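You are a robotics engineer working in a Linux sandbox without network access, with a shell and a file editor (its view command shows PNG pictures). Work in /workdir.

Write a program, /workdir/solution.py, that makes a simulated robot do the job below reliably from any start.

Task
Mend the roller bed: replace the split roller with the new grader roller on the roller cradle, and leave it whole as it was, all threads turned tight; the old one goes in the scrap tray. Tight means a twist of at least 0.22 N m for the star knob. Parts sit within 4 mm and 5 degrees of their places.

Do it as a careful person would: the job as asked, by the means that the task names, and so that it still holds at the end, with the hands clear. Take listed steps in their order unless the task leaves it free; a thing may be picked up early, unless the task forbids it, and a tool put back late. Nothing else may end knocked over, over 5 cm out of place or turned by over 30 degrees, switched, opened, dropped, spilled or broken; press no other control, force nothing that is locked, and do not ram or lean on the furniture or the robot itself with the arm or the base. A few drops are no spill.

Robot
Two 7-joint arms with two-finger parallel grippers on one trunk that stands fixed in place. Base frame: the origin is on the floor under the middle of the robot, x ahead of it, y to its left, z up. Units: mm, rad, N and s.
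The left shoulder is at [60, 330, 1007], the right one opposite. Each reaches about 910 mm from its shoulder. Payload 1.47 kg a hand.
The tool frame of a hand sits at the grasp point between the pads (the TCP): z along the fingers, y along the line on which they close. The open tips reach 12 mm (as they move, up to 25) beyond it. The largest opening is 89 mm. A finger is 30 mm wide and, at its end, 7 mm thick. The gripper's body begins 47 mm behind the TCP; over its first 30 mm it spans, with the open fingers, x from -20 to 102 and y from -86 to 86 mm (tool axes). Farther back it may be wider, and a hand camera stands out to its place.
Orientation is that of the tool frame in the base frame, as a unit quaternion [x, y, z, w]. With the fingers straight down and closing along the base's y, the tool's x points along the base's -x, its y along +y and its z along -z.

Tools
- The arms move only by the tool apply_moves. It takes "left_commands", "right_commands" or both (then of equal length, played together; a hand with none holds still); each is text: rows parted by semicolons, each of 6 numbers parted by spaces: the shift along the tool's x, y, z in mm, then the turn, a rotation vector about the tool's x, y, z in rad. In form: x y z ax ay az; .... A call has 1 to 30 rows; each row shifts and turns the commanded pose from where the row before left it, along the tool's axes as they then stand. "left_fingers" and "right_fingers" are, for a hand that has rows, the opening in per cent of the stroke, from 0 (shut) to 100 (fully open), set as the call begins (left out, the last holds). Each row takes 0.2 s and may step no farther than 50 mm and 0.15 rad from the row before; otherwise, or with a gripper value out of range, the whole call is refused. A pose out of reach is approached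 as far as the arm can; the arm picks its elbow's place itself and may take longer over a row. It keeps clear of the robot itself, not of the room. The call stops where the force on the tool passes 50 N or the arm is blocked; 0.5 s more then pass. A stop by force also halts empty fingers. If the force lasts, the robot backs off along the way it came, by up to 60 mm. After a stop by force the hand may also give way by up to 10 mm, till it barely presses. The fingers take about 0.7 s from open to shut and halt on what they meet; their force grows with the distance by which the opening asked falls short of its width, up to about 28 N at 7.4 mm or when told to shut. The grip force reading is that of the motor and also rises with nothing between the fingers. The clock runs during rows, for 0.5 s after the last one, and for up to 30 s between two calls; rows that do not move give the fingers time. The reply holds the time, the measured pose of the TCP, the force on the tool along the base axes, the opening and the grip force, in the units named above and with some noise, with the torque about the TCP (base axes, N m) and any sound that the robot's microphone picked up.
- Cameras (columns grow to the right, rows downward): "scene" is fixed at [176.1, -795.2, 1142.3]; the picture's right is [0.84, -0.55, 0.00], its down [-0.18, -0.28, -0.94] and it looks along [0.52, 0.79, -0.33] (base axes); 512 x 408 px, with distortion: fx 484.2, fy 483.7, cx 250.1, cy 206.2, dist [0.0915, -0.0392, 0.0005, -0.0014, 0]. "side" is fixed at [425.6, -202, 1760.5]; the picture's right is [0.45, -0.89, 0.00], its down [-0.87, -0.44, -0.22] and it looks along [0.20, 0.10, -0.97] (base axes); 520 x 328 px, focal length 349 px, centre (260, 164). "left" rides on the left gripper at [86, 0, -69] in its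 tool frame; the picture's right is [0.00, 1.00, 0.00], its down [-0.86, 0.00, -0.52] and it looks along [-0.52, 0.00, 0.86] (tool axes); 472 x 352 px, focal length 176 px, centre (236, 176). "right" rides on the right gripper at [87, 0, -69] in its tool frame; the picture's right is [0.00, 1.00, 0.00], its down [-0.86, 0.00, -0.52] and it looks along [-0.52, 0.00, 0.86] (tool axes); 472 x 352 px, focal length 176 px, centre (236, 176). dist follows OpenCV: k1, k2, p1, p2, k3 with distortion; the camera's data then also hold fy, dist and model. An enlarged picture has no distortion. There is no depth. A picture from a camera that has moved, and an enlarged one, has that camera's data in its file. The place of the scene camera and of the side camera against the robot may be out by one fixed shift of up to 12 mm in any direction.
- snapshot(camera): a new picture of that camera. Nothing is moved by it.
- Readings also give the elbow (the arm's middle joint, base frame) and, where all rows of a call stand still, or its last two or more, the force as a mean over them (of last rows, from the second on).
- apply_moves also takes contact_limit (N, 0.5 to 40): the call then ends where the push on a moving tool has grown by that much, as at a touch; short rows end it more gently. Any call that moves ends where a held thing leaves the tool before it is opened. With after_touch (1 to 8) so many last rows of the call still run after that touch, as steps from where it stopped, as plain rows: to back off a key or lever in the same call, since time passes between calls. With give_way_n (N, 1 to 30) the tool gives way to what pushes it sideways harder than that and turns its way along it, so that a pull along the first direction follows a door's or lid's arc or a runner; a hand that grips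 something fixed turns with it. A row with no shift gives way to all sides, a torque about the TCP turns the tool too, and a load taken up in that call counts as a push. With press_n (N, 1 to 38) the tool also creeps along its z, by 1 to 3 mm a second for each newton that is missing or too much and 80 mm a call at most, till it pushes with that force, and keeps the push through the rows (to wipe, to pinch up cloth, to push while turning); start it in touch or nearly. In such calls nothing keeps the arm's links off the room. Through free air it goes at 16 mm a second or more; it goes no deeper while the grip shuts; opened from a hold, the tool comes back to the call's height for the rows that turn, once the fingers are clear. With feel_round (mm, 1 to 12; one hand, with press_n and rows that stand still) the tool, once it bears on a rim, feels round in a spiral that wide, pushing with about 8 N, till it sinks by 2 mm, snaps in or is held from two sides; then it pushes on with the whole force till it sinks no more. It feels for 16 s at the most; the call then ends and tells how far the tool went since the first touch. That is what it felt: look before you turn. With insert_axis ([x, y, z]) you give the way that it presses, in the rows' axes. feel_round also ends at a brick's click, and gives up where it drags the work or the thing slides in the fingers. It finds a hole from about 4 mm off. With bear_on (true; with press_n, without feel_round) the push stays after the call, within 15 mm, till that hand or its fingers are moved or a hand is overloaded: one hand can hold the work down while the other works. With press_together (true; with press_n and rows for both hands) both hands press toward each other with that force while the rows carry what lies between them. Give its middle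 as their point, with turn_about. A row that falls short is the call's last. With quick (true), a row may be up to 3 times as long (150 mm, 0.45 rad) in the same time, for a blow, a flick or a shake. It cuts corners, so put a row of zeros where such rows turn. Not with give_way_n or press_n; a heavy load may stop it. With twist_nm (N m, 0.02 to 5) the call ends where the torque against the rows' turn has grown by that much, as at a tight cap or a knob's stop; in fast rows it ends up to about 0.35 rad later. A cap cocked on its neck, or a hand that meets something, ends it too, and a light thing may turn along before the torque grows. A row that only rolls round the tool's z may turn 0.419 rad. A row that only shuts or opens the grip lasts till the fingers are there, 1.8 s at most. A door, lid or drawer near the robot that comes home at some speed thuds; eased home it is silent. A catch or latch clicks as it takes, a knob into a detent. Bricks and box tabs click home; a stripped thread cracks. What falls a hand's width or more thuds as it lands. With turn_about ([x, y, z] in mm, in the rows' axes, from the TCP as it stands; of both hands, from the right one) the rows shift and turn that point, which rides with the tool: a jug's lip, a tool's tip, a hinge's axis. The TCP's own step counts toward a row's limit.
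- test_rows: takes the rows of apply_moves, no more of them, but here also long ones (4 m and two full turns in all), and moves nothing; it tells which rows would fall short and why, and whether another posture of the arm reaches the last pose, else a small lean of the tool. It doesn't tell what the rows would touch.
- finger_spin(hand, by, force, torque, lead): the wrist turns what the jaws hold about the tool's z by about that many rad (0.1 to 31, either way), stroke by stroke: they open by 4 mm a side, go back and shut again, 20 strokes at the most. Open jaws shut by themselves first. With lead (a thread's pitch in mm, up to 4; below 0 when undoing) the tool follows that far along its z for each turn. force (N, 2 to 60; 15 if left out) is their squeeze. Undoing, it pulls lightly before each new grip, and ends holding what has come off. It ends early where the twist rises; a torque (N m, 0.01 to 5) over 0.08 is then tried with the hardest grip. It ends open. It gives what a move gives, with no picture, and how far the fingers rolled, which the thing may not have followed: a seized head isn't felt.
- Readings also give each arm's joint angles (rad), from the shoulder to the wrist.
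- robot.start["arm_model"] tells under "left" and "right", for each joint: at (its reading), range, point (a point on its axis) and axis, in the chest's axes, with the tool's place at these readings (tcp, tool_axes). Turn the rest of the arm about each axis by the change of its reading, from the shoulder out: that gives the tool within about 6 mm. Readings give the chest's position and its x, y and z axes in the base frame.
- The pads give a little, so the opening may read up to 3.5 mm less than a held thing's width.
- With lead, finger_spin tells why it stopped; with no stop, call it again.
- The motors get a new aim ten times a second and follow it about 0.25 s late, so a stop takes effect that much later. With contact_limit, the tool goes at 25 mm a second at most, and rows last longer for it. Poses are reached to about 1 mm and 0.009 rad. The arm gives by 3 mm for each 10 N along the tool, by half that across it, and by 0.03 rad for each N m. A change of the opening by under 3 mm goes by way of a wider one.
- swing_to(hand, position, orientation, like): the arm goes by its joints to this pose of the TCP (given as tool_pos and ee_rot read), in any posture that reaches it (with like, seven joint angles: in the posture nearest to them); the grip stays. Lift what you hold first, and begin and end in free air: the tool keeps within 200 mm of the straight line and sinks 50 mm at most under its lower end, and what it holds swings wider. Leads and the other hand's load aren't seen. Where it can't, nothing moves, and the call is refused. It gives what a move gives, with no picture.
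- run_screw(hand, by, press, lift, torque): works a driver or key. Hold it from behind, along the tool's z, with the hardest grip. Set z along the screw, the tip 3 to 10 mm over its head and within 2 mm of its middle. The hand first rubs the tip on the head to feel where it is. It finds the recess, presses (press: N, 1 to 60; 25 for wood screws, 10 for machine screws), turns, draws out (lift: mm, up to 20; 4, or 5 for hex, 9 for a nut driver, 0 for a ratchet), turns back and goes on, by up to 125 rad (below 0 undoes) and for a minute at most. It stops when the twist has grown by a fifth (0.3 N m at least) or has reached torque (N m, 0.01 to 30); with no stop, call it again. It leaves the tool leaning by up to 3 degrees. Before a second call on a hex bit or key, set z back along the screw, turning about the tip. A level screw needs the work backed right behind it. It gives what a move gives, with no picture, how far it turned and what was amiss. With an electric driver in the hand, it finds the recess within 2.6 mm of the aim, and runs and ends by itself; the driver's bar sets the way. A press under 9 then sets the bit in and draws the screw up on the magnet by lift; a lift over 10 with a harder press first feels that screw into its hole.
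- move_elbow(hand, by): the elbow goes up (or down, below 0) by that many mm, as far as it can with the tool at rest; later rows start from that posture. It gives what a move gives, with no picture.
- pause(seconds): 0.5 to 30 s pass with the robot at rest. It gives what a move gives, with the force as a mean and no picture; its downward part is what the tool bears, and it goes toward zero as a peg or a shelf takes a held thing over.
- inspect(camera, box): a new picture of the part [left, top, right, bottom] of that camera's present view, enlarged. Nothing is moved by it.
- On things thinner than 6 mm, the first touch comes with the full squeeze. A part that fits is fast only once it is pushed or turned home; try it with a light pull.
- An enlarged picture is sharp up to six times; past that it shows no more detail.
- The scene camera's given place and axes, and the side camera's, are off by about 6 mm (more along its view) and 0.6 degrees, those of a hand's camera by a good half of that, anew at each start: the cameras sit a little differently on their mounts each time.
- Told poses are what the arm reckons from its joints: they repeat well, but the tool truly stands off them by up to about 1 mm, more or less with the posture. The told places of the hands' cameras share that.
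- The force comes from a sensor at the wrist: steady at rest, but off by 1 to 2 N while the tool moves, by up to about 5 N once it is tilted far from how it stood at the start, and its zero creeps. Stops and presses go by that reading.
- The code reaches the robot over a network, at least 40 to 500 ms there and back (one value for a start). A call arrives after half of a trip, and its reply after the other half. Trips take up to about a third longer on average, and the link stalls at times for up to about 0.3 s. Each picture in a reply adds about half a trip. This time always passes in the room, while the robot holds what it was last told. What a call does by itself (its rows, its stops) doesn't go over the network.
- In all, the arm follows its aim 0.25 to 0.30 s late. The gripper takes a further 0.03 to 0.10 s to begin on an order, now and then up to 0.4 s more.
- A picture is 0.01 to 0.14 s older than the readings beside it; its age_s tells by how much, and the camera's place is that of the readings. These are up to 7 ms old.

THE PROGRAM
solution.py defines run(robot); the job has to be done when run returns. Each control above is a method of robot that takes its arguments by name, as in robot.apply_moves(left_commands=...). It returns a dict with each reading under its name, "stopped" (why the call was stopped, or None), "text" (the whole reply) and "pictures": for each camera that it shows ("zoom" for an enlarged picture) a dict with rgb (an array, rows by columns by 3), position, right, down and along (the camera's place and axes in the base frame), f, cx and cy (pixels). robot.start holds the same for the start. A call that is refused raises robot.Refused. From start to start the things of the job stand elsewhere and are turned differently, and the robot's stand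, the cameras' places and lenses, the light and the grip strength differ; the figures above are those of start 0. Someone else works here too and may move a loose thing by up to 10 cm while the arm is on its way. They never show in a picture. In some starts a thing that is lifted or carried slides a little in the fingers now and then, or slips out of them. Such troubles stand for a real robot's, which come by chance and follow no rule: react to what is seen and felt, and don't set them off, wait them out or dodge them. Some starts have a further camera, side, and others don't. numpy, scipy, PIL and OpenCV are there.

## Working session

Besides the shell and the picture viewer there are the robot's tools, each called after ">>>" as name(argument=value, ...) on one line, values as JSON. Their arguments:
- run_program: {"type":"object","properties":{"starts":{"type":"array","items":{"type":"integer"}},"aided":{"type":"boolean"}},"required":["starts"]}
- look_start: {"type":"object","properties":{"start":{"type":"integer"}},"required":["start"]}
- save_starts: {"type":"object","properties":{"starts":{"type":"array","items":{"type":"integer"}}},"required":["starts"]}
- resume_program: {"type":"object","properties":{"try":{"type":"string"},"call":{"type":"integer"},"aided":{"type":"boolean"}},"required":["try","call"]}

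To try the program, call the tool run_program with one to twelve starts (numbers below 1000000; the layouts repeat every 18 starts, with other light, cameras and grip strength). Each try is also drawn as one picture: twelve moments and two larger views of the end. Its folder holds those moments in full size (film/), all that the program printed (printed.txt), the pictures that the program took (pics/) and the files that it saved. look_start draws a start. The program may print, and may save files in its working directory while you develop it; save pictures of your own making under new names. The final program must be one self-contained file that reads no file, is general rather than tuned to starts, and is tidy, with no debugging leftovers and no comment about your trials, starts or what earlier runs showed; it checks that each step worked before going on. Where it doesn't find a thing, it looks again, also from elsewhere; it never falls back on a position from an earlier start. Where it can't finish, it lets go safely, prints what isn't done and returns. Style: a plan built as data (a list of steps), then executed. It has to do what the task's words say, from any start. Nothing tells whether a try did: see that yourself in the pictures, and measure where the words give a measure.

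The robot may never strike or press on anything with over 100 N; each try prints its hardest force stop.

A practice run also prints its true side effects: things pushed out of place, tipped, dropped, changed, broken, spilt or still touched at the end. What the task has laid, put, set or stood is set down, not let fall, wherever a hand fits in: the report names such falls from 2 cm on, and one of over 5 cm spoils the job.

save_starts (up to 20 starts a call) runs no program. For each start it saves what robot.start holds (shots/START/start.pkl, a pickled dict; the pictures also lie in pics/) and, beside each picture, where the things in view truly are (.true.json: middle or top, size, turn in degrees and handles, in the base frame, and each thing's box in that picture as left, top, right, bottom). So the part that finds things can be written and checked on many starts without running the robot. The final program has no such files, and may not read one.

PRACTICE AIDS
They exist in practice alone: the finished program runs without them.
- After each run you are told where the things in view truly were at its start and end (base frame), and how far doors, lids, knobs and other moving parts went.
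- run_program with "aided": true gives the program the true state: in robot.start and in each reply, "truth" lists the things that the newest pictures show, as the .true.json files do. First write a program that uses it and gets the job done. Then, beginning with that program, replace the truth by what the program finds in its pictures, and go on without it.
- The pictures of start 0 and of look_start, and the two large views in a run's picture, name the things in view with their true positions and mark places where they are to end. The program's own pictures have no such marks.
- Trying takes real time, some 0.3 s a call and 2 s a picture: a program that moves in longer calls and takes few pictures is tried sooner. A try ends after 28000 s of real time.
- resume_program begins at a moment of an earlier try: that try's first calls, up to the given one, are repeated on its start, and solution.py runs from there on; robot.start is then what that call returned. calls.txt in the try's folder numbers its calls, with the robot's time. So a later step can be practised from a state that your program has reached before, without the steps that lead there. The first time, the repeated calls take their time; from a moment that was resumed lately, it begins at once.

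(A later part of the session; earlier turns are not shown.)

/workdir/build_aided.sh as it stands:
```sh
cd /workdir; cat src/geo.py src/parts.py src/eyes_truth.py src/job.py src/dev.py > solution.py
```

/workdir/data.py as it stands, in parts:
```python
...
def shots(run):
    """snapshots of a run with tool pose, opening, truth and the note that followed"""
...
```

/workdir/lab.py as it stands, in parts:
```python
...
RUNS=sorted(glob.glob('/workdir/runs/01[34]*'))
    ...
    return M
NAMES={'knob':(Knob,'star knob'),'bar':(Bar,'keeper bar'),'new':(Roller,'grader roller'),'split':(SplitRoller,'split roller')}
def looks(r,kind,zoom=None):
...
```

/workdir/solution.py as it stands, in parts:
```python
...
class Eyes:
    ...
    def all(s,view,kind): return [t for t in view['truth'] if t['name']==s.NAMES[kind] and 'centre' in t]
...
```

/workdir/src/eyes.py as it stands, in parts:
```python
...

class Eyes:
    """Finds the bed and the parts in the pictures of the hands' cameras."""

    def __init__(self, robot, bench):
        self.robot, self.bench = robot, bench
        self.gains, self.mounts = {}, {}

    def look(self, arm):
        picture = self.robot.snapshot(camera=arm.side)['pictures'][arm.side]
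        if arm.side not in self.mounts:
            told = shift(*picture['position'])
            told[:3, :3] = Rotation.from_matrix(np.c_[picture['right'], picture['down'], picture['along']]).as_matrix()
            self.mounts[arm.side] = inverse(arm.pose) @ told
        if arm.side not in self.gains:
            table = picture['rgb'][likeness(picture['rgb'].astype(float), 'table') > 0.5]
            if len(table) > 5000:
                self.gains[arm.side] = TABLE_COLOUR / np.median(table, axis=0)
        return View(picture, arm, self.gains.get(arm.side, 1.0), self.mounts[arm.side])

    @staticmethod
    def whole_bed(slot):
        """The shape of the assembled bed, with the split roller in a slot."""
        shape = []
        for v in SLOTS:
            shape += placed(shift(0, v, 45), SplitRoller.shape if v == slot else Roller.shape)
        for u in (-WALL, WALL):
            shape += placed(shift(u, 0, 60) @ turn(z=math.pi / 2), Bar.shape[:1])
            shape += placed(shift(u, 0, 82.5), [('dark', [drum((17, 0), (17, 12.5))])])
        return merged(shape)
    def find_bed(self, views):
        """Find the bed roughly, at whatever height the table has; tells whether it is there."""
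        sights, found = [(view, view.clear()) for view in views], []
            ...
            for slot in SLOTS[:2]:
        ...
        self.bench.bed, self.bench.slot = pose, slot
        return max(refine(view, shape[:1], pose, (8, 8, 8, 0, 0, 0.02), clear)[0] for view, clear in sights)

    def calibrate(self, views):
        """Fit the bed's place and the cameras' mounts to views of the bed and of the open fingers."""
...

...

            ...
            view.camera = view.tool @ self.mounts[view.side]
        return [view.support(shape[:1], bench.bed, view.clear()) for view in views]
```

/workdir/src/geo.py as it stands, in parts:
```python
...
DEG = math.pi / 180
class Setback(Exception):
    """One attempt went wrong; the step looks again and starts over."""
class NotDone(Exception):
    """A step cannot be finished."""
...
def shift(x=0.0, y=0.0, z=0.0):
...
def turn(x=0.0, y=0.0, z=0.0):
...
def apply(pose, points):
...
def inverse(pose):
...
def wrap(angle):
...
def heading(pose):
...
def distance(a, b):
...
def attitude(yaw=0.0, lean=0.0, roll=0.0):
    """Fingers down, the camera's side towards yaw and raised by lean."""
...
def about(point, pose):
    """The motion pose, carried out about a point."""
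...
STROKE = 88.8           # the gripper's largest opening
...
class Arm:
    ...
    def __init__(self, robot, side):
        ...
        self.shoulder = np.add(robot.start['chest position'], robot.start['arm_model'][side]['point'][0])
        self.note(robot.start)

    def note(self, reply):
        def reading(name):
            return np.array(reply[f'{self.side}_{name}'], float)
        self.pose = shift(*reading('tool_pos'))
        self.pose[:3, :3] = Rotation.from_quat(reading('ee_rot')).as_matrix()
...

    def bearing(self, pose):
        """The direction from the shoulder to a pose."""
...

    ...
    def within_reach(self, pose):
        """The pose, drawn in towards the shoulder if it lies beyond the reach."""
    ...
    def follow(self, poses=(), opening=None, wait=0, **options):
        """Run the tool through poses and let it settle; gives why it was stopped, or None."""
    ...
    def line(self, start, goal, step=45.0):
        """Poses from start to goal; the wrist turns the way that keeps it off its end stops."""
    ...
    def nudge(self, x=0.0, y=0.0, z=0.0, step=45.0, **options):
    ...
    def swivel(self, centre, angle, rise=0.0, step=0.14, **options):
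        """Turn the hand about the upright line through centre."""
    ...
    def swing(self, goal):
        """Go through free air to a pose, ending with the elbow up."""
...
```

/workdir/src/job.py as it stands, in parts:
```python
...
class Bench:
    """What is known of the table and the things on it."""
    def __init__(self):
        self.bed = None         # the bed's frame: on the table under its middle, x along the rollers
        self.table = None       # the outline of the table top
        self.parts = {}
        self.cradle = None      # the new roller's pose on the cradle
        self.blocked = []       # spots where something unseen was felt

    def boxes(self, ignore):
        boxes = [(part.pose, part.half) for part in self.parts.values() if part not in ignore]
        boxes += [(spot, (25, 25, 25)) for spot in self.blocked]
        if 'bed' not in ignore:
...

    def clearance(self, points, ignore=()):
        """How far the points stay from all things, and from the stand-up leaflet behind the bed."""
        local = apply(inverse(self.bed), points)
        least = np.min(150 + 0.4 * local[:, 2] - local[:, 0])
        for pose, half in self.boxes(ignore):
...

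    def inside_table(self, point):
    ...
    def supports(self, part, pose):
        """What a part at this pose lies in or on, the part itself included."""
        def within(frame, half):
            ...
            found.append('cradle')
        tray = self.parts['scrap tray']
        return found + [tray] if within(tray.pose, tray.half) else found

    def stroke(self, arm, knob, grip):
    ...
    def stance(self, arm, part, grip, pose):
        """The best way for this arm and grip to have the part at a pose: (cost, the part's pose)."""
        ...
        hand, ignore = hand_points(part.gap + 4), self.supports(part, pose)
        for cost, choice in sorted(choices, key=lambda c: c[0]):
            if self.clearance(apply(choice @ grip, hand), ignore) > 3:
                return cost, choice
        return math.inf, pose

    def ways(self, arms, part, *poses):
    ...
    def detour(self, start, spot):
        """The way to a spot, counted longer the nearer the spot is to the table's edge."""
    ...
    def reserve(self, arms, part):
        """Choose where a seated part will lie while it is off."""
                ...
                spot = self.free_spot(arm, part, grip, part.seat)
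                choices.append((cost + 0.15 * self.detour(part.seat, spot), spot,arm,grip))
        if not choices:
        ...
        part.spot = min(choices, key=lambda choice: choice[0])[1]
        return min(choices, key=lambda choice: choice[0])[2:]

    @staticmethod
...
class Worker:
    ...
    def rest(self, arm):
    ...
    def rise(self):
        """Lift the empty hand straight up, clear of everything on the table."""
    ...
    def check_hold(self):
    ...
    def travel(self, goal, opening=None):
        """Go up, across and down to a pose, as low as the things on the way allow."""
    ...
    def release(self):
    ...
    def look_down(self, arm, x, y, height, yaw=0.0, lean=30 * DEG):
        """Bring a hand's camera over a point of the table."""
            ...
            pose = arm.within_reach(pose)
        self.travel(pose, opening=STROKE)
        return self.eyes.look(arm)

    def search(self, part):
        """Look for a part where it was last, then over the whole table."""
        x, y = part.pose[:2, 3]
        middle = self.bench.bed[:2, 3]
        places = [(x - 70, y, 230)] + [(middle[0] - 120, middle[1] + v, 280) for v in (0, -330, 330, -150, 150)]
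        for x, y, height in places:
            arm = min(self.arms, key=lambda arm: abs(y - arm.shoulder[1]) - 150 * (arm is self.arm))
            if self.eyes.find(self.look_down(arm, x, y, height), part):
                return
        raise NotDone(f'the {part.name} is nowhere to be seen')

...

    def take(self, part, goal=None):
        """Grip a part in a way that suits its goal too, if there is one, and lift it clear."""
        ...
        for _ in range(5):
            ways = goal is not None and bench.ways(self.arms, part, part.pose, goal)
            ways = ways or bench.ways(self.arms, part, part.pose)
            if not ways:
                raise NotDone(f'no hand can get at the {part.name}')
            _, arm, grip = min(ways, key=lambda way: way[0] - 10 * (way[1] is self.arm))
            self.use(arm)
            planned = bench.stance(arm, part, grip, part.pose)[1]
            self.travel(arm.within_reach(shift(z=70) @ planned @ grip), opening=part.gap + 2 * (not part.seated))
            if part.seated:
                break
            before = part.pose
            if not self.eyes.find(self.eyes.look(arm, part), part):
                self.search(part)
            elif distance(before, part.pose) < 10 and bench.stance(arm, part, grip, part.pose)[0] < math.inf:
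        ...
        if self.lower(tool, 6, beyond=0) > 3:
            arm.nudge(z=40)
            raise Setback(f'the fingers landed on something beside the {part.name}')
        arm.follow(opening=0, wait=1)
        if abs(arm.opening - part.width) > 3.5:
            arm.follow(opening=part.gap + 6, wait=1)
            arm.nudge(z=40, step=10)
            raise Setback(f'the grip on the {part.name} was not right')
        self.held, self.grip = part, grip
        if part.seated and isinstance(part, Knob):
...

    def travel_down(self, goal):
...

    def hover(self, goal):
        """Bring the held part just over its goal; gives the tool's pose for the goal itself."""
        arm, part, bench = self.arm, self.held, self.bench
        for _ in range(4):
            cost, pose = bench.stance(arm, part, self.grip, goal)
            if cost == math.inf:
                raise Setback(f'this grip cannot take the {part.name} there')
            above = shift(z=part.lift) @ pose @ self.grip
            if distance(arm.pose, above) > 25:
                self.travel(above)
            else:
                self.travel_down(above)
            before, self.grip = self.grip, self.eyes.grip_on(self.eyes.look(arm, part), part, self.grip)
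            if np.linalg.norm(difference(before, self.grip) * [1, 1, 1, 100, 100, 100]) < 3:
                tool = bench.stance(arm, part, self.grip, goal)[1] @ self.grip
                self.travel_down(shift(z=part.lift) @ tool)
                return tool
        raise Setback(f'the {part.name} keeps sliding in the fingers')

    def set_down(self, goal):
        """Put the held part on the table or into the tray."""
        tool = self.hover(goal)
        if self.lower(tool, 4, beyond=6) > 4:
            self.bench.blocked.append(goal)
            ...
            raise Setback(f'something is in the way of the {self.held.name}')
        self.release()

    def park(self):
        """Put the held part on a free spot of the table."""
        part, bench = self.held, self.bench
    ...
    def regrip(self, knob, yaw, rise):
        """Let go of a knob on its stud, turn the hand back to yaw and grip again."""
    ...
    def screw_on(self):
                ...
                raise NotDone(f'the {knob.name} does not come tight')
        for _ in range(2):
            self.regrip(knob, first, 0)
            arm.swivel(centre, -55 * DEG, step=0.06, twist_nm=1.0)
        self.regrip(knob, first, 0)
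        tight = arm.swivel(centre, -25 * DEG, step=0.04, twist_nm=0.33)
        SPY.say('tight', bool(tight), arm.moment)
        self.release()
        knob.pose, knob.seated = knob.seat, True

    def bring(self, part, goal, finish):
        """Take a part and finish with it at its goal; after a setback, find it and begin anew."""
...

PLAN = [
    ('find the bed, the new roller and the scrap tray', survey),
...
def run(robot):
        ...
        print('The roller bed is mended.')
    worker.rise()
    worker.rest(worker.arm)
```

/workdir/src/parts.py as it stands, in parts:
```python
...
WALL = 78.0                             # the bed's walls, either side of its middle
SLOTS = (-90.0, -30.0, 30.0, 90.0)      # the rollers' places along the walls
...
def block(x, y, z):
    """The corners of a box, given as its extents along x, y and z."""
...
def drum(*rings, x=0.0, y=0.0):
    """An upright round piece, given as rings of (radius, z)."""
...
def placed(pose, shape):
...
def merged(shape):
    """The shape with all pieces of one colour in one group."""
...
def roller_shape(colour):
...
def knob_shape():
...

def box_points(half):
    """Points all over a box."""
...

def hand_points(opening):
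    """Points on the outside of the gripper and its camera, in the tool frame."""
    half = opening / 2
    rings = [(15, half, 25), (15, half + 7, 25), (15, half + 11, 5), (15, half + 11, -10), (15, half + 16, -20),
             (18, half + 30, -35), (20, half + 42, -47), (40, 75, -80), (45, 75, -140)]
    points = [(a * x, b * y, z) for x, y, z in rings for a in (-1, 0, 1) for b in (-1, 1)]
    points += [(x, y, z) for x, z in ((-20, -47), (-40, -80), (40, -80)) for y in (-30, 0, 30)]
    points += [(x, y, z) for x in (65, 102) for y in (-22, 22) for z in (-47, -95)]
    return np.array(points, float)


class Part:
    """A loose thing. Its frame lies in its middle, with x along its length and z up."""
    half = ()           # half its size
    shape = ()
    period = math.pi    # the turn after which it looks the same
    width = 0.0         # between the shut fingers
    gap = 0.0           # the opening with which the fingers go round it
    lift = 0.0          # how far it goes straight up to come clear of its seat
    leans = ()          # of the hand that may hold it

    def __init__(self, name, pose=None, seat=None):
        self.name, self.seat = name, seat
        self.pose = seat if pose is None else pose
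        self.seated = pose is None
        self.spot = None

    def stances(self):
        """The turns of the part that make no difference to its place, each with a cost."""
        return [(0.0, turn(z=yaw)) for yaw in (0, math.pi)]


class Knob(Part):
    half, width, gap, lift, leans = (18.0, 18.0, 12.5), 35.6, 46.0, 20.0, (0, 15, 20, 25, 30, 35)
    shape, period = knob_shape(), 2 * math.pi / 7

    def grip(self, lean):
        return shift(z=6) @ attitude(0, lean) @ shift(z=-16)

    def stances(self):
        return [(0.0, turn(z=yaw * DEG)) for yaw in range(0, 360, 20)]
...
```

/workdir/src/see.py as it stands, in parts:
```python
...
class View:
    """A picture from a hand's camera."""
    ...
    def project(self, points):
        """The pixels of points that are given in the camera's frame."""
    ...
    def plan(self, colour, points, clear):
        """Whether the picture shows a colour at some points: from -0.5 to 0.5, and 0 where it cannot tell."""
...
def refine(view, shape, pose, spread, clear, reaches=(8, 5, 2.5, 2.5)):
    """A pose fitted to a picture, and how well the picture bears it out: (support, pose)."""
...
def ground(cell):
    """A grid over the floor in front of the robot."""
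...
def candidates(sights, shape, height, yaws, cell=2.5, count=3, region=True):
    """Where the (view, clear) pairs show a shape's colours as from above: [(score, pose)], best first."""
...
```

```bash
cd /workdir && cp -r src /tmp/src_aided && python3 - <<'E'
s=open('src/eyes.py').read()
a=s.index('FLAT = ');b=s.index('class Eyes')
s=s[:a]+s[b:]
s=s.replace("""    def look(self, arm):
        picture = self.robot.snapshot(camera=arm.side)['pictures'][arm.side]
""","""    def look(self, arm):
        arm.note(self.robot.pause(seconds=0.5))
        picture = self.robot.snapshot(camera=arm.side)['pictures'][arm.side]
""")
s=s.replace("""    @staticmethod
    def whole_bed(slot):""","""    def enlarge(self, arm, view, pose):
        \"\"\"An enlarged picture of the surroundings of a pose.\"\"\"
        point, size = apply(inverse(view.camera), pose[:3, 3]), np.array(view.rgb.shape[1::-1])
        half = size * min(0.5, 45 * view.f / point[2] / size[0])
        middle = np.clip(view.project(point), half, size - half)
        reply = self.robot.inspect(camera=arm.side, box=[int(value) for value in (*(middle - half), *(middle + half))])
        return View(reply['pictures']['zoom'], arm, self.gains.get(arm.side, 1.0), self.mounts[arm.side])

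    # ---- the bed and the table

    @staticmethod
    def whole_bed(slot):""")
s=s.replace("""        return max(refine(view, shape[:1], pose, (8, 8, 8, 0, 0, 0.02), clear)[0] for view, clear in sights)
""","""        rollers = self.bench.sound_rollers(np.eye(4))
        return any(refine(view, rollers, pose, (8, 8, 8, 0, 0, 0.02), clear)[0] > 0.5 for view, clear in sights)
""")
s=s.replace("""        return [view.support(shape[:1], bench.bed, view.clear()) for view in views]
""","""        rollers = bench.sound_rollers(np.eye(4))
        return all(np.median([view.support(rollers, bench.bed, view.clear()) for view in views if view.side == side]) > 0.5
                   for side in sides)

    def find_table(self, views):
        \"\"\"Find the outline of the table top, and how far behind the bed the leaflet stands.\"\"\"
        bench = self.bench
        grid = ground(5) + (0, 0, bench.bed[2, 3])

        def patches(colour):
            mask = np.any([view.plan(colour, grid, view.clear()) > 0.1 for view in views], axis=0)
            mask = cv2.morphologyEx(mask.astype(np.uint8), cv2.MORPH_OPEN, np.ones((5, 5), np.uint8))
            count, labels = cv2.connectedComponents(mask)
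            return [grid[labels == label] for label in range(1, count)]
        bench.table = cv2.convexHull(max(patches('table'), key=len)[:, :2].astype(np.float32))
        behind = [apply(inverse(bench.bed), patch)[:, 0].min() for patch in patches('silver') if len(patch) > 150]
        bench.back = min([u for u in behind if u > 110] + [300.0])

    def register(self, arm, view, held):
        \"\"\"Take out the error of the arm's own reckoning, from where its camera sees the bed's rollers.\"\"\"
        bench = self.bench
        hidden = [group for part in bench.parts.values() if part is held or part.seated and not isinstance(part, Roller)
                  for group in placed(part.pose, part.hull())]
        support, bed = refine(view, bench.sound_rollers(np.eye(4)), bench.bed, (2, 2, 2, 0, 0, 0.001), view.clear(hidden), (6, 4, 2.5))
        error = bench.bed[:3, 3] - bed[:3, 3]
        SPY.say('register', support, error, arm.error)
        if support > 0.3 and np.linalg.norm(arm.error + error) < 6:
            arm.correct(error)

    # ---- the parts

    def find(self, view, part, held=None):
        \"\"\"Look for a part in a picture and note where it lies; tells whether it is there.\"\"\"
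        bench = self.bench
        hidden = bench.sound_rollers(bench.bed) if isinstance(part, Roller) else []
        for other in bench.parts.values():
            if other is not part and other.pose is not None and (other is held or type(other) is type(part)):
                hidden += placed(other.pose, other.hull())
        clear = view.clear(hidden)

        def best_of(guesses):
            fits = [refine(view, part.shape, guess @ turn(z=yaw), (12, 12, 2, 0.01, 0.02, 0.3), clear)
                    for guess in guesses for yaw in part.spins]
            return max(fits, key=lambda fit: fit[0], default=(0, None))
        support, pose = best_of([] if part.pose is None else [shift(*part.pose[:3, 3]) @ turn(z=heading(part.pose))])
        if support < 0.6:
            yaws = np.arange(0, part.period, 6 * DEG if part.period > 1 else 1)
            guesses = [guess for level in part.levels for score, guess in
                       candidates([(view, clear)], part.shape, bench.bed[2, 3] + level, yaws)
                       if score > 0.2 and bench.inside_table(guess[:3, 3]) > -10]
            support, pose = max((support, pose), best_of(guesses), key=lambda fit: fit[0])
        SPY.say('find', part.name, support, *(() if pose is None else (pose[:3, 3], heading(pose) / DEG)))
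        if support < 0.42:
            return False
        bench.note(part, pose)
        return True

    def grip_on(self, arm, view, part, grip):
        \"\"\"How the fingers now hold a part that they took with this grip; None if it is not seen there.\"\"\"
        expected = view.tool @ inverse(grip)
        if isinstance(part, Knob):
            view = self.enlarge(arm, view, expected)
        scale, clear = view.f / 176, view.clear()
        support, pose = max((refine(view, part.shape, shift(z=-drop) @ expected @ turn(z=yaw), part.play, clear,
                                    (8 * scale, 5 * scale, 2.5 * scale, 2.5))
                             for drop in (0, 4, 8) for yaw in part.spins), key=lambda fit: fit[0])
        slide = inverse(expected) @ pose
        pitch = math.atan2(slide[0, 2], slide[2, 2])
        SPY.say('in hand', part.name, support, slide[:3, 3], pitch / DEG)
        return inverse(shift(slide[0, 3], 0, slide[2, 3]) @ turn(y=pitch)) @ grip if support > 0.3 else None
""")
open('src/eyes.py','w').write(s)

s=open('src/geo.py').read()
s=s.replace("""        self.note(robot.start)

""","""        self.error = np.zeros(3)        # what the told place of the tool lacks
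        self.note(robot.start)

""").replace("self.pose = shift(*reading('tool_pos'))","self.pose = shift(*(reading('tool_pos') + self.error))").replace("""    def bearing(self, pose):""","""    def correct(self, error):
        self.error, self.pose = self.error + error, shift(*error) @ self.pose

    def bearing(self, pose):""")
open('src/geo.py','w').write(s)

s=open('src/parts.py').read()
a=s.index('def hand_points')
s=s[:a]+'''def hand_points(opening):
    """Points on the outside of the gripper and its camera, in the tool frame."""
    half = opening / 2
    rings = [(15, half, TIP), (15, half + 8, TIP), (15, half + 11, 5), (15, half + 11, -10), (15, half + 16, -20),
             (18, half + 30, -35), (20, half + 42, -47), (30, 70, -62), (40, 75, -80), (45, 75, -140)]
    points = [(a * x, b * y, z) for x, y, z in rings for a in (-1, -0.5, 0, 0.5, 1) for b in (-1, 1)]
    points += [(x, y, z) for x, z in ((-20, -47), (-40, -80), (40, -80)) for y in (-35, 0, 35)]
    points += [(x, y, z) for x in (65, 102) for y in (-22, 22) for z in (-47, -95)]
    return np.array(points, float)


class Part:
    """A loose thing. Its frame lies in its middle, with x along its length and z up."""
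    half = ()           # half its size
    shape = ()
    period = math.pi    # the turn after which it looks the same
    spins = (0.0,)      # the turns from which a fit of its shape begins
    levels = ()         # the heights above the table at which its middle may lie
    play = ()           # the spread of its pose between the shut fingers
    width = 0.0         # between the shut fingers
    gap = 0.0           # the opening with which the fingers go round it
    lift = 0.0          # how far it goes straight up to come clear of its seat
    leans = ()          # of the hand that may hold it
    aim = 0.0           # the height on it at which the fingers point

    def __init__(self, name, seat=None, seated=False):
        self.name, self.seat, self.seated = name, seat, seated
        self.pose = seat if seated else None
        self.spot = None        # where it lies while it is off

    def hull(self):
        """What it hides in a picture."""
        return self.shape

    def grip(self, lean):
        """The tool's pose on it, with the fingers as deep as its support allows."""
        depth = (self.aim + self.half[2] - 4 - 15 * math.sin(lean)) / math.cos(lean)
        return shift(z=self.aim) @ attitude(0, lean) @ shift(z=depth - TIP)

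    def stances(self):
        """The turns of the part that make no difference to its place, each with a cost."""
        return [(0.0, turn(z=yaw)) for yaw in (0, math.pi)]


class Knob(Part):
    half, width, gap, lift, leans, aim = (18.0, 18.0, 12.5), 35.6, 46.0, 20.0, (0, 15, 20, 25, 30, 35), 6.0
    shape, period, spins, levels = knob_shape(), 2 * math.pi / 7, (0.0, 0.3, 0.6), (12.5, 45.0, 82.5)
    play = (5, 0.5, 5, 0.01, 0.05, 0.5)

    def stances(self):
        return [(0.0, turn(z=yaw * DEG)) for yaw in range(0, 360, 20)]


class Bar(Part):
    half, width, gap, lift, leans = (125.0, 8.0, 10.0), 16.0, 22.5, 35.0, (0, 30, 35, 40)
    shape = [('silver', [block((-124.8, 124.8), (-7.8, 7.8), (10,))]),
             ('hole', [drum((radius, 10), x=x) for x, radius in ((-114, 3.45), (0, 4.5), (114, 3.45))])]
    levels, play = (10.0, 35.0, 60.0, 80.0), (3, 0.5, 3, 0.003, 0.008, 0.005)

    def hull(self):
        return [('silver', [block(*((-half, half) for half in self.half))])]

    def grip(self, lean):
        """Leaning fingers keep their lowest edge in the middle, between the rollers' ends."""
        return shift(z=-6) @ attitude(0, lean) @ shift(15, 0, -TIP) if lean else super().grip(lean)

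    def stances(self):
        """The pins leave the bar play enough to come off and go on slightly rolled."""
        rolls = (0, -1.5, 1.5, -3, 3, -4, 4, -5, 5, -6, 6)
        return [(12 * abs(roll), turn(z=yaw) @ about((0, 0, -10), turn(x=roll * DEG)))
                for roll in rolls for yaw in (0, math.pi)]


class Roller(Part):
    half, width, gap, lift, leans = (88.0, 25.0, 25.0), 29.4, 42.0, 25.0, (0, 10, 15, 20, 25, 30, 35, 40)
    shape, levels, play = roller_shape('blue'), (25.0, 45.0, 75.0), (3, 0.5, 3, 0.003, 0.03, 0.005)


class SplitRoller(Roller):
    shape = roller_shape('grey')


class Tray(Part):
    half, levels = (110.0, 55.0, 20.0), (20.0,)
    shape = [('yellow', [np.vstack([drum((10, -20), (10, 20), x=x, y=y) for x in (-100, 100) for y in (-45, 45)])])]
'''
s=s.replace("""def box_points(half):""","""TIP = 23.5      # how far the nearly shut fingers reach beyond the TCP


def box_points(half):""")
open('src/parts.py','w').write(s)

s=open('src/job.py').read()
def rep(a,b,n=1):
    global s
    assert s.count(a)>=1,a
    s=s.replace(a,b)
rep("""        self.table = None       # the outline of the table top
""","""        self.slot = None        # the split roller's place along the walls
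        self.table = None       # the outline of the table top
        self.back = None        # how far behind the bed's middle the leaflet begins
""")
rep("""    def boxes(self, ignore):
        boxes = [(part.pose, part.half) for part in self.parts.values() if part not in ignore]
""","""    def furnish(self):
        \"\"\"Enter the parts; those that belong to the bed have their places from it.\"\"\"
        slot = self.bed @ shift(0, self.slot, 45)
        parts = [SplitRoller('split roller', slot, True), Roller('new roller', slot), Tray('scrap tray')]
        for side, u in (('near', -WALL), ('far', WALL)):
            parts.append(Knob(f'{side} knob', self.bed @ shift(u, 0, 82.5), True))
            parts.append(Bar(f'{side} bar', self.bed @ shift(u, 0, 60) @ turn(z=math.pi / 2), True))
        self.parts = {part.name: part for part in parts}

    def sound_rollers(self, bed):
        \"\"\"The shape of the rollers that stay in the bed.\"\"\"
        return merged([group for v in SLOTS if v != self.slot for group in placed(bed @ shift(0, v, 45), Roller.shape)])

    def note(self, part, pose):
        \"\"\"Enter where a part was seen. Close to the table or to its seat, it lies on it.\"\"\"
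        level = shift(*pose[:3, 3]) @ turn(z=heading(pose))
        height = pose[2, 3] - self.bed[2, 3]
        part.seated = part.seat is not None and distance(pose, part.seat) < 3 and (
            isinstance(part, Knob) or abs(math.sin(heading(pose) - heading(part.seat))) < 0.04)
        if part.seated:
            part.pose = part.seat
        elif abs(height - part.half[2]) < 2.5 or isinstance(part, Tray):
            part.pose = shift(z=part.half[2] - height) @ level
        else:
            part.pose = level
        if type(part) is Roller and height > 35 and 'bed' not in self.supports(part, pose):
            self.cradle = part.pose

    def boxes(self, ignore):
        boxes = [(part.pose, part.half) for part in self.parts.values() if part not in ignore and part.pose is not None]
""")
rep("least = np.min(150 + 0.4 * local[:, 2] - local[:, 0])","least = np.min(self.back + 0.4 * local[:, 2] - local[:, 0])")
rep("""        return found + [tray] if within(tray.pose, tray.half) else found
""","""        return found + [tray] if tray.pose is not None and within(tray.pose, tray.half) else found
""")
rep("""        for cost, choice in sorted(choices, key=lambda c: c[0]):
            if self.clearance(apply(choice @ grip, hand), ignore) > 3:
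                return cost, choice
        return math.inf, pose
""","""        best = math.inf, pose
        for cost, choice in sorted(choices, key=lambda c: c[0]):
            if cost < best[0]:
                room = self.clearance(apply(choice @ grip, hand), ignore)
                if room > 2 and cost + 4 * max(0, 15 - room) < best[0]:
                    best = cost + 4 * max(0, 15 - room), choice
        return best
""")
rep("""self.detour(part.seat, spot), spot,arm,grip))""","""self.detour(part.seat, spot), spot))""")
rep("""        return min(choices, key=lambda choice: choice[0])[2:]
""","")
rep("""        x, y = part.pose[:2, 3]
        middle = self.bench.bed[:2, 3]
        places = [(x - 70, y, 230)] + [(middle[0] - 120, middle[1] + v, 280) for v in (0, -330, 330, -150, 150)]
        for x, y, height in places:
            arm = min(self.arms, key=lambda arm: abs(y - arm.shoulder[1]) - 150 * (arm is self.arm))
            if self.eyes.find(self.look_down(arm, x, y, height), part):
                return
""","""        x, y = self.bench.bed[:2, 3]
        places = [(x - 120, y + v, 260) for v in (0, -330, 330, -160, 160, -500, 500)]
        if part.pose is not None:
            x, y = part.pose[:2, 3]
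            places = [(x - 70, y, 200)] + sorted(places, key=lambda place: abs(place[1] - y))
        for x, y, height in places:
            arm = min(self.arms, key=lambda arm: abs(y - arm.shoulder[1]) - 250 * (arm is self.arm))
            arm = self.arm if self.held else arm
            if self.eyes.find(self.look_down(arm, x, y, height), part, self.held):
                return
""")
rep("self.travel(pose, opening=STROKE)","self.travel(pose, opening=None if self.held else STROKE)")
rep("""    def take(self, part, goal=None):""","""    def take(self, part, goal):""")
rep("""            ways = goal is not None and bench.ways(self.arms, part, part.pose, goal)
            ways = ways or bench.ways(self.arms, part, part.pose)
""","""            ways = bench.ways(self.arms, part, part.pose, goal) if goal is not None else []
            ways = ways or bench.ways(self.arms, part, part.pose)
""")
rep("""            _, arm, grip = min(ways, key=lambda way: way[0] - 10 * (way[1] is self.arm))
""","""            ways.sort(key=lambda way: way[0] - 10 * (way[1] is self.arm))
            _, arm, grip = ways[part.misses // 2 % len(ways)]
""")
rep("""opening=part.gap + 2 * (not part.seated))
            if part.seated:
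                break
            before = part.pose
            if not self.eyes.find(self.eyes.look(arm, part), part):
""","""opening=part.gap + 4 * (not part.seated))
            before, view = part.pose, self.eyes.look(arm)
            if part.seated:
                self.eyes.register(arm, view, None)
                break
            if not self.eyes.find(view, part):
""")
rep("""            arm.nudge(z=40)
            raise Setback(f'the fingers landed""","""            arm.nudge(z=40)
            part.misses += 1
            raise Setback(f'the fingers landed""")
rep("""            arm.nudge(z=40, step=10)
            raise Setback(f'the grip on the""","""            arm.nudge(z=40, step=10)
            part.misses += 1
            raise Setback(f'the grip on the""")
a=s.index("    def hover(self, goal):");b=s.index("    def set_down(self")
s=s[:a]+'''    def hover(self, goal):
        """Bring the held part just over its goal and see how it hangs; gives the tool's pose for the goal."""
        arm, part, bench = self.arm, self.held, self.bench
        cost, pose = bench.stance(arm, part, self.grip, goal)
        if cost == math.inf:
            raise Setback(f'this grip cannot take the {part.name} there')
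        self.travel(shift(z=part.lift) @ pose @ self.grip)
        for _ in range(4):
            view, before = self.eyes.look(arm), self.grip
            grip = self.eyes.grip_on(arm, view, part, self.grip)
            if grip is not None:
                self.grip = grip
            self.check_hold()
            if 'bed' in bench.supports(part, goal):
                self.eyes.register(arm, view, part)
            self.travel_down(shift(z=part.lift) @ pose @ self.grip)
            if grip is not None and distance(inverse(before), inverse(grip)) < 2.5:
                return pose @ self.grip
        if 'bed' in bench.supports(part, goal):
            raise Setback(f'the {part.name} does not hang still in the fingers')
        return pose @ self.grip

'''+s[b:]
rep("""                self.release()
                part.pose, part.seated = part.seat, True
                return
""","""                self.release()
                part.pose = part.seat
                return
""")
rep("""        for _ in range(2):
            self.regrip(knob, first, 0)
            arm.swivel(centre, -55 * DEG, step=0.06, twist_nm=1.0)
        self.regrip(knob, first, 0)
        tight = arm.swivel(centre, -25 * DEG, step=0.04, twist_nm=0.33)
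        SPY.say('tight', bool(tight), arm.moment)
        self.release()
        knob.pose, knob.seated = knob.seat, True
""","""        self.tighten(knob, first)

    def tighten(self, knob, yaw):
        \"\"\"Turn the knob on until the pads slip, then feel that it holds against a good twist.\"\"\"
        arm, centre = self.arm, knob.seat[:3, 3]
        for stroke in range(6):
            self.regrip(knob, yaw, 0)
            arm.swivel(centre, -55 * DEG, step=0.06, twist_nm=1.0)
            if stroke > 0:
                self.regrip(knob, yaw, 0)
                tight = arm.swivel(centre, -25 * DEG, step=0.04, twist_nm=0.33)
                SPY.say('tight', bool(tight), arm.moment)
                if tight:
                    break
        self.release()
        knob.pose = knob.seat
        if not tight:
            raise NotDone(f'the {knob.name} does not come tight')
""")
a=s.index("    def bring(self, part")
s=s[:a]+'''    def check(self, part):
        """Look at a part that was just put down."""
        arm = self.arm
        arm.follow([arm.within_reach(pose) for pose in arm.line(arm.pose, shift(z=45) @ arm.pose)])
        if not self.eyes.find(self.eyes.look(arm), part):
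            self.search(part)

    def bring(self, part, goal, finish, arrived):
        """Take a part and finish with it at its goal, again and again until it is seen to have arrived."""
        for _ in range(10):
            try:
                if self.held is None:
                    self.take(part, goal())
                    finish()
                else:
                    self.park()
                self.check(part)
            except Setback as setback:
                print(f'Setback: {setback}.')
                SPY.say('SETBACK', setback)
                if self.held is not None:
                    continue
                self.rise()
                self.robot.pause(seconds=1.5)
                self.search(part)
            if arrived():
                return
        raise NotDone(f'the {part.name} could not be brought to its place')

    def withdraw(self):
        """Put down what is still in the hand, and take the hand away."""
        try:
            if self.held is not None:
                self.park()
        except (Setback, NotDone, self.robot.Refused):
            if self.held is not None:
                self.arm.nudge(z=self.bench.bed[2, 3] - self.arm.pose[2, 3], step=5, contact_limit=5)
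                self.release()
        if self.arm is not None:
            self.rise()
            self.rest(self.arm)


# ---------------------------------------------------------------- the steps

def survey(worker):
    """Find the bed and the loose things, true up the hand cameras and choose where parts will lie."""
    bench, eyes = worker.bench, worker.eyes
    for x, y, z in ((520, 240, 1060), (480, 400, 1120), (600, 200, 1140)):
        views = []
        for arm in worker.arms:
            arm.swing(shift(x, arm.sign * y, z) @ attitude(0, 30 * DEG))
            views.append(eyes.look(arm))
        if eyes.find_bed(views):
            break
    else:
        raise NotDone('the roller bed is nowhere to be seen')
    eyes.find_table(views)
    worker.rest(worker.arms[1])
    for aside in (70, 45):
        for arm in worker.arms:
            for yaw, lean, height in ((-aside, 30, 170), (0, 0, 190), (aside, 30, 170)):
                x, y = bench.bed[:2, 3] - 50 * np.array([math.cos(yaw * DEG), math.sin(yaw * DEG)])
                views.append(worker.look_down(arm, x, y, height, yaw * DEG, lean * DEG))
        if eyes.calibrate(views):
            break
    else:
        raise NotDone('the views of the roller bed do not agree')
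    eyes.find_table(views[:2])
    bench.furnish()
    SPY.say('bed', bench.bed[:3, 3], heading(bench.bed) / DEG, bench.slot, bench.back)
    for name in ('new roller', 'scrap tray'):
        if not any(eyes.find(view, bench.parts[name]) for view in views):
            worker.search(bench.parts[name])
    for name in ('far bar', 'near bar', 'far knob', 'near knob'):
        bench.reserve(worker.arms, bench.parts[name])


def lay_aside(worker, name):
    bench, part = worker.bench, worker.bench.parts[name]
    worker.bring(part, lambda: part.spot, worker.park,
                 lambda: part.spot is not None and distance(part.pose, part.spot) < 12)


def in_tray(bench, part):
    tray = bench.parts['scrap tray']
    return tray in bench.supports(part, part.pose) and part.pose[2, 3] - bench.bed[2, 3] < part.half[2] + 9


def scrap(worker, name):
    bench, part, tray = worker.bench, worker.bench.parts[name], worker.bench.parts['scrap tray']

    def place():
        return tray.pose @ shift(z=4 - tray.half[2] + part.half[2])

    def finish():
        for _ in range(4):
            pose, before = bench.stance(worker.arm, part, worker.grip, place())[1], tray.pose
            worker.travel(worker.arm.within_reach(shift(z=75) @ pose @ worker.grip))
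            if not worker.eyes.find(worker.eyes.look(worker.arm), tray, part):
                worker.search(tray)
            elif distance(before, tray.pose) < 10:
                return worker.set_down(place())
        raise Setback('the scrap tray does not stay where it was seen')

    worker.bring(part, place, finish, lambda: in_tray(bench, part))


def fit(worker, name):
    part = worker.bench.parts[name]
    worker.bring(part, lambda: part.seat, worker.screw_on if isinstance(part, Knob) else worker.insert,
                 lambda: part.seated)


def inspect(worker):
    """Look once more at every part."""
    bench = worker.bench
    view = worker.look_down(worker.arm, *(bench.bed[:2, 3] - (70, 0)), 200)
    for part in sorted(bench.parts.values(), key=lambda part: not part.seated):
        if not worker.eyes.find(view, part):
            worker.search(part)
    astray = [part.name for part in bench.parts.values() if not isinstance(part, Tray)
              and not (in_tray(bench, part) if isinstance(part, SplitRoller) else part.seated)]
    if astray:
        raise NotDone('not in place: ' + ', '.join(astray))


'''+s[s.index("PLAN = ["):]
rep("""    worker.rise()
    worker.rest(worker.arm)
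""","""    worker.withdraw()
""")
open('src/job.py','w').write(s)
s=open('src/parts.py').read()
s=s.replace("""        self.spot = None        # where it lies while it is off
""","""        self.spot = None        # where it lies while it is off
        self.misses = 0         # grips on it that went wrong
""")
open('src/parts.py','w').write(s)
E
echo 'cd /workdir; cat src/geo.py src/parts.py src/see.py src/eyes.py src/job.py src/dev.py > solution.py' > build_dev.sh; sh build_dev.sh; python3 -m py_compile solution.py; cat /tmp/plan.py
cat >> lab.py <<'E'
class SPY:
    quiet=True;last=None
    @staticmethod
    def say(*a):
        SPY.last=a
        if not SPY.quiet: print(*a)
class Rob:
    def snapshot(s,camera): return {'pictures':{camera:picture(s.s)}}
    def pause(s,seconds): return None
def fake(s): return types.SimpleNamespace(side=s['side'],pose=s['tool'],opening=s['opening'],note=lambda r:None)
def look(e,s): e.robot.s=s;return e.look(fake(s))
def surveyed(r):
    S=shots(r);e=Eyes(Rob(),Bench());V=[look(e,s) for s in S[:8]]
    assert e.find_bed(V[:2]) and e.calibrate(V)
    e.find_table(V[:2]);e.bench.furnish();return S,e,V
E
cat > /tmp/t9.py <<'E'
exec(open('/workdir/lab.py').read())
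ALL={}
for r in RUNS:
    S,e,V=surveyed(r);b=e.bench;T=S[0]['truth']+S[1]['truth'];L=apply(inverse(b.bed),np.c_[b.table[:,0],0*b.table[:,0,0]])
    out=[]
    for n,tn in(('new roller','grader roller'),('scrap tray','scrap tray')):
        t=time.time();k=[i for i,v in enumerate(V) if b.parts[n].pose is None and e.find(v,b.parts[n])];p=b.parts[n].pose
        if p is None: out.append('NONE');continue
        tt=max([t for t in T if t['name']==tn and 'centre' in t],key=lambda t:t['centre'][1])
        out+=[k,round(SPY.last[2],2),p[:3,3]-tt['centre'],round(wrap(2*(heading(p)-(tt['yaw']+90)*DEG))/2/DEG,1),'%.1fs'%(time.time()-t)]
    print(r[-7:],L.min(0)[:2].round(),L.max(0)[:2].round(),round(b.back),*out)
    ALL[r]=(e.mounts,e.gains,b.bed,b.slot,b.table,b.back,b.cradle,b.parts['scrap tray'].pose)
pickle.dump(ALL,open('/tmp/all.pkl','wb'))
E
python3 /tmp/t9.py
```

```text
import sys,pickle,json,glob,time,os
os.chdir('/workdir')
exec(''.join(open('src/'+f).read() for f in('geo.py','parts.py','eyes_truth.py','job.py')))
class S:
    def say(s,*a): pass
SPY=S()
for st in map(int,sys.argv[1:]):
    class R: pass
    r=R();r.start=pickle.load(open(f'shots/{st}/start.pkl','rb'))
    r.start['truth']=sum((json.load(open(f))['things'] for f in glob.glob(f'shots/{st}/pics/*.true.json')),[])
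    y0=[-50,50,50,50,50,-50,50,150,100,50,150,100,50,100,0,0,100,50][st%18];x0=720 if st%18==7 else 670
    r.start['truth']+=[dict(name='scrap tray',centre=[x0,y0-340,760],yaw=-90)]+[dict(name='star knob',centre=[x0+u,y0,822]) for u in(-78,78)]
    w=Worker(r);w.eyes.find_bed([dict(truth=[])]*2);b=w.bench;t0=time.time();out=[]
    for name in ('far bar', 'near bar', 'far knob', 'near knob'):
        p=b.parts[name];ways=b.ways(w.arms,p,p.seat)
        if not ways: out.append(name+' NONE');continue
        a,g=b.reserve(w.arms,p);q=apply(inverse(b.bed),p.spot[:3,3])
        tool=b.stance(a,p,g,p.seat)[1]@g
        out.append('%s %s l%.0f %s (%.0f,%.0f,%.0f)'%(name[0]+name[-3],a.side[0],angles(g)[1]/DEG,('h%.0f'%(b.stroke(a,p,g)/DEG) if 'knob' in name else 'r%.0f s%.0f'%(angles(tool)[2]/DEG,a.spare(tool))),q[0],q[1],heading(p.spot)/DEG))
    for name in ('far bar', 'near bar', 'far knob', 'near knob'):
        p=b.parts[name]
        if p.spot is not None: p.pose=p.spot;p.seated=False
    for name in ('far bar', 'near bar', 'far knob', 'near knob'):
        p=b.parts[name]
        if not b.ways(w.arms,p,p.pose,p.seat): out.append('BACK!'+name)
    p=b.parts['split roller'];ways=b.ways(w.arms,p,p.pose,b.parts['scrap tray'].pose@shift(z=9));out.append('S %s%.0f'%(ways[0][1].side[0],angles(ways[0][2])[1]/DEG) if ways else 'S NONE');p.pose=b.parts['scrap tray'].pose@shift(z=9);p.seated=False
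    p=b.parts['new roller'];ways=b.ways(w.arms,p,p.pose,p.seat);out.append('N %s%.0f'%(ways[0][1].side[0],angles(ways[0][2])[1]/DEG) if ways else 'N NONE')
    print(st,'%.0fs'%(time.time()-t0),' | '.join(out))
start14 [-160. -650.] [310. 650.] 230 [0] 0.81 [ 0.13  0.15 -0.66] -0.3 1.0s [0] 0.77 [ 1.53 -2.06 -0.09] -0.6 0.2s
_start7 [-160. -646.] [246. 644.] 300 [0] 0.82 [ 0.84  1.94 -0.71] -0.2 1.0s [0] 0.8 [ 4.3  -6.6   0.37] -0.7 0.3s
start19 [-160. -649.] [315. 651.] 251 [0] 0.79 [ 1.27 -0.41 -1.09] 0.0 1.0s [0] 0.7 [ 1.38 -3.56 -0.41] 0.8 0.3s
start20 [-161. -650.] [296. 650.] 191 [0] 0.8 [ 0.74 -0.65 -0.93] 0.0 1.0s [0] 0.75 [ 0.47 -4.29 -0.15] 0.6 0.2s
start21 [-160. -650.] [300. 650.] 175 [0] 0.82 [ 1.3  -1.05 -1.27] -0.0 1.0s [0] 0.74 [ 1.99 -4.63 -0.04] 0.7 0.2s
start22 [-161. -645.] [296. 651.] 190 [0] 0.83 [ 0.84  0.04 -1.24] 0.3 1.0s [0] 0.78 [ 1.16 -4.08 -0.39] 0.2 0.2s
start24 [-160. -649.] [300. 651.] 215 [0] 0.8 [ 1.06 -1.36 -0.98] 0.3 1.0s [0] 0.75 [ 0.93 -5.03 -0.18] -0.1 0.3s
start26 [-160. -650.] [305. 650.] 260 [0] 0.81 [ 1.68  0.19 -1.09] -0.0 1.0s [0] 0.74 [ 1.49 -5.73 -0.06] 0.6 0.3s
start27 [-161. -650.] [310. 650.] 245 [0] 0.82 [ 0.07  0.44 -0.79] 0.2 1.0s [0] 0.77 [ 0.93 -2.58  0.01] 0.5 0.2s
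start28 [-161. -650.] [305. 646.] 195 [0] 0.82 [ 0.92 -0.1  -0.78] -0.3 1.1s [0] 0.79 [ 3.32 -8.01 -0.12] -0.1 0.3s
start30 [-160. -650.] [295. 610.] 300 [0] 0.82 [ 1.45  0.3  -0.22] -0.0 1.1s [0] 0.73 [ 0.9  -2.54  0.26] -0.3 0.3s
start31 [-160. -650.] [295. 645.] 235 [0] 0.82 [ 0.68  0.83 -0.24] 0.3 1.0s [0] 0.78 [ 1.77 -4.73  0.43] -0.8 0.3s
start33 [-161. -650.] [305. 650.] 250 [0] 0.83 [ 1.55  0.68 -0.97] -0.1 1.0s [0] 0.76 [ 0.05 -3.23 -0.25] -0.6 0.3s
start35 [-161. -650.] [296. 651.] 249 [0] 0.82 [ 0.88  0.13 -0.7 ] -0.1 1.1s [0] 0.79 [-0.59 -2.84  0.02] -1.6 0.3s
```

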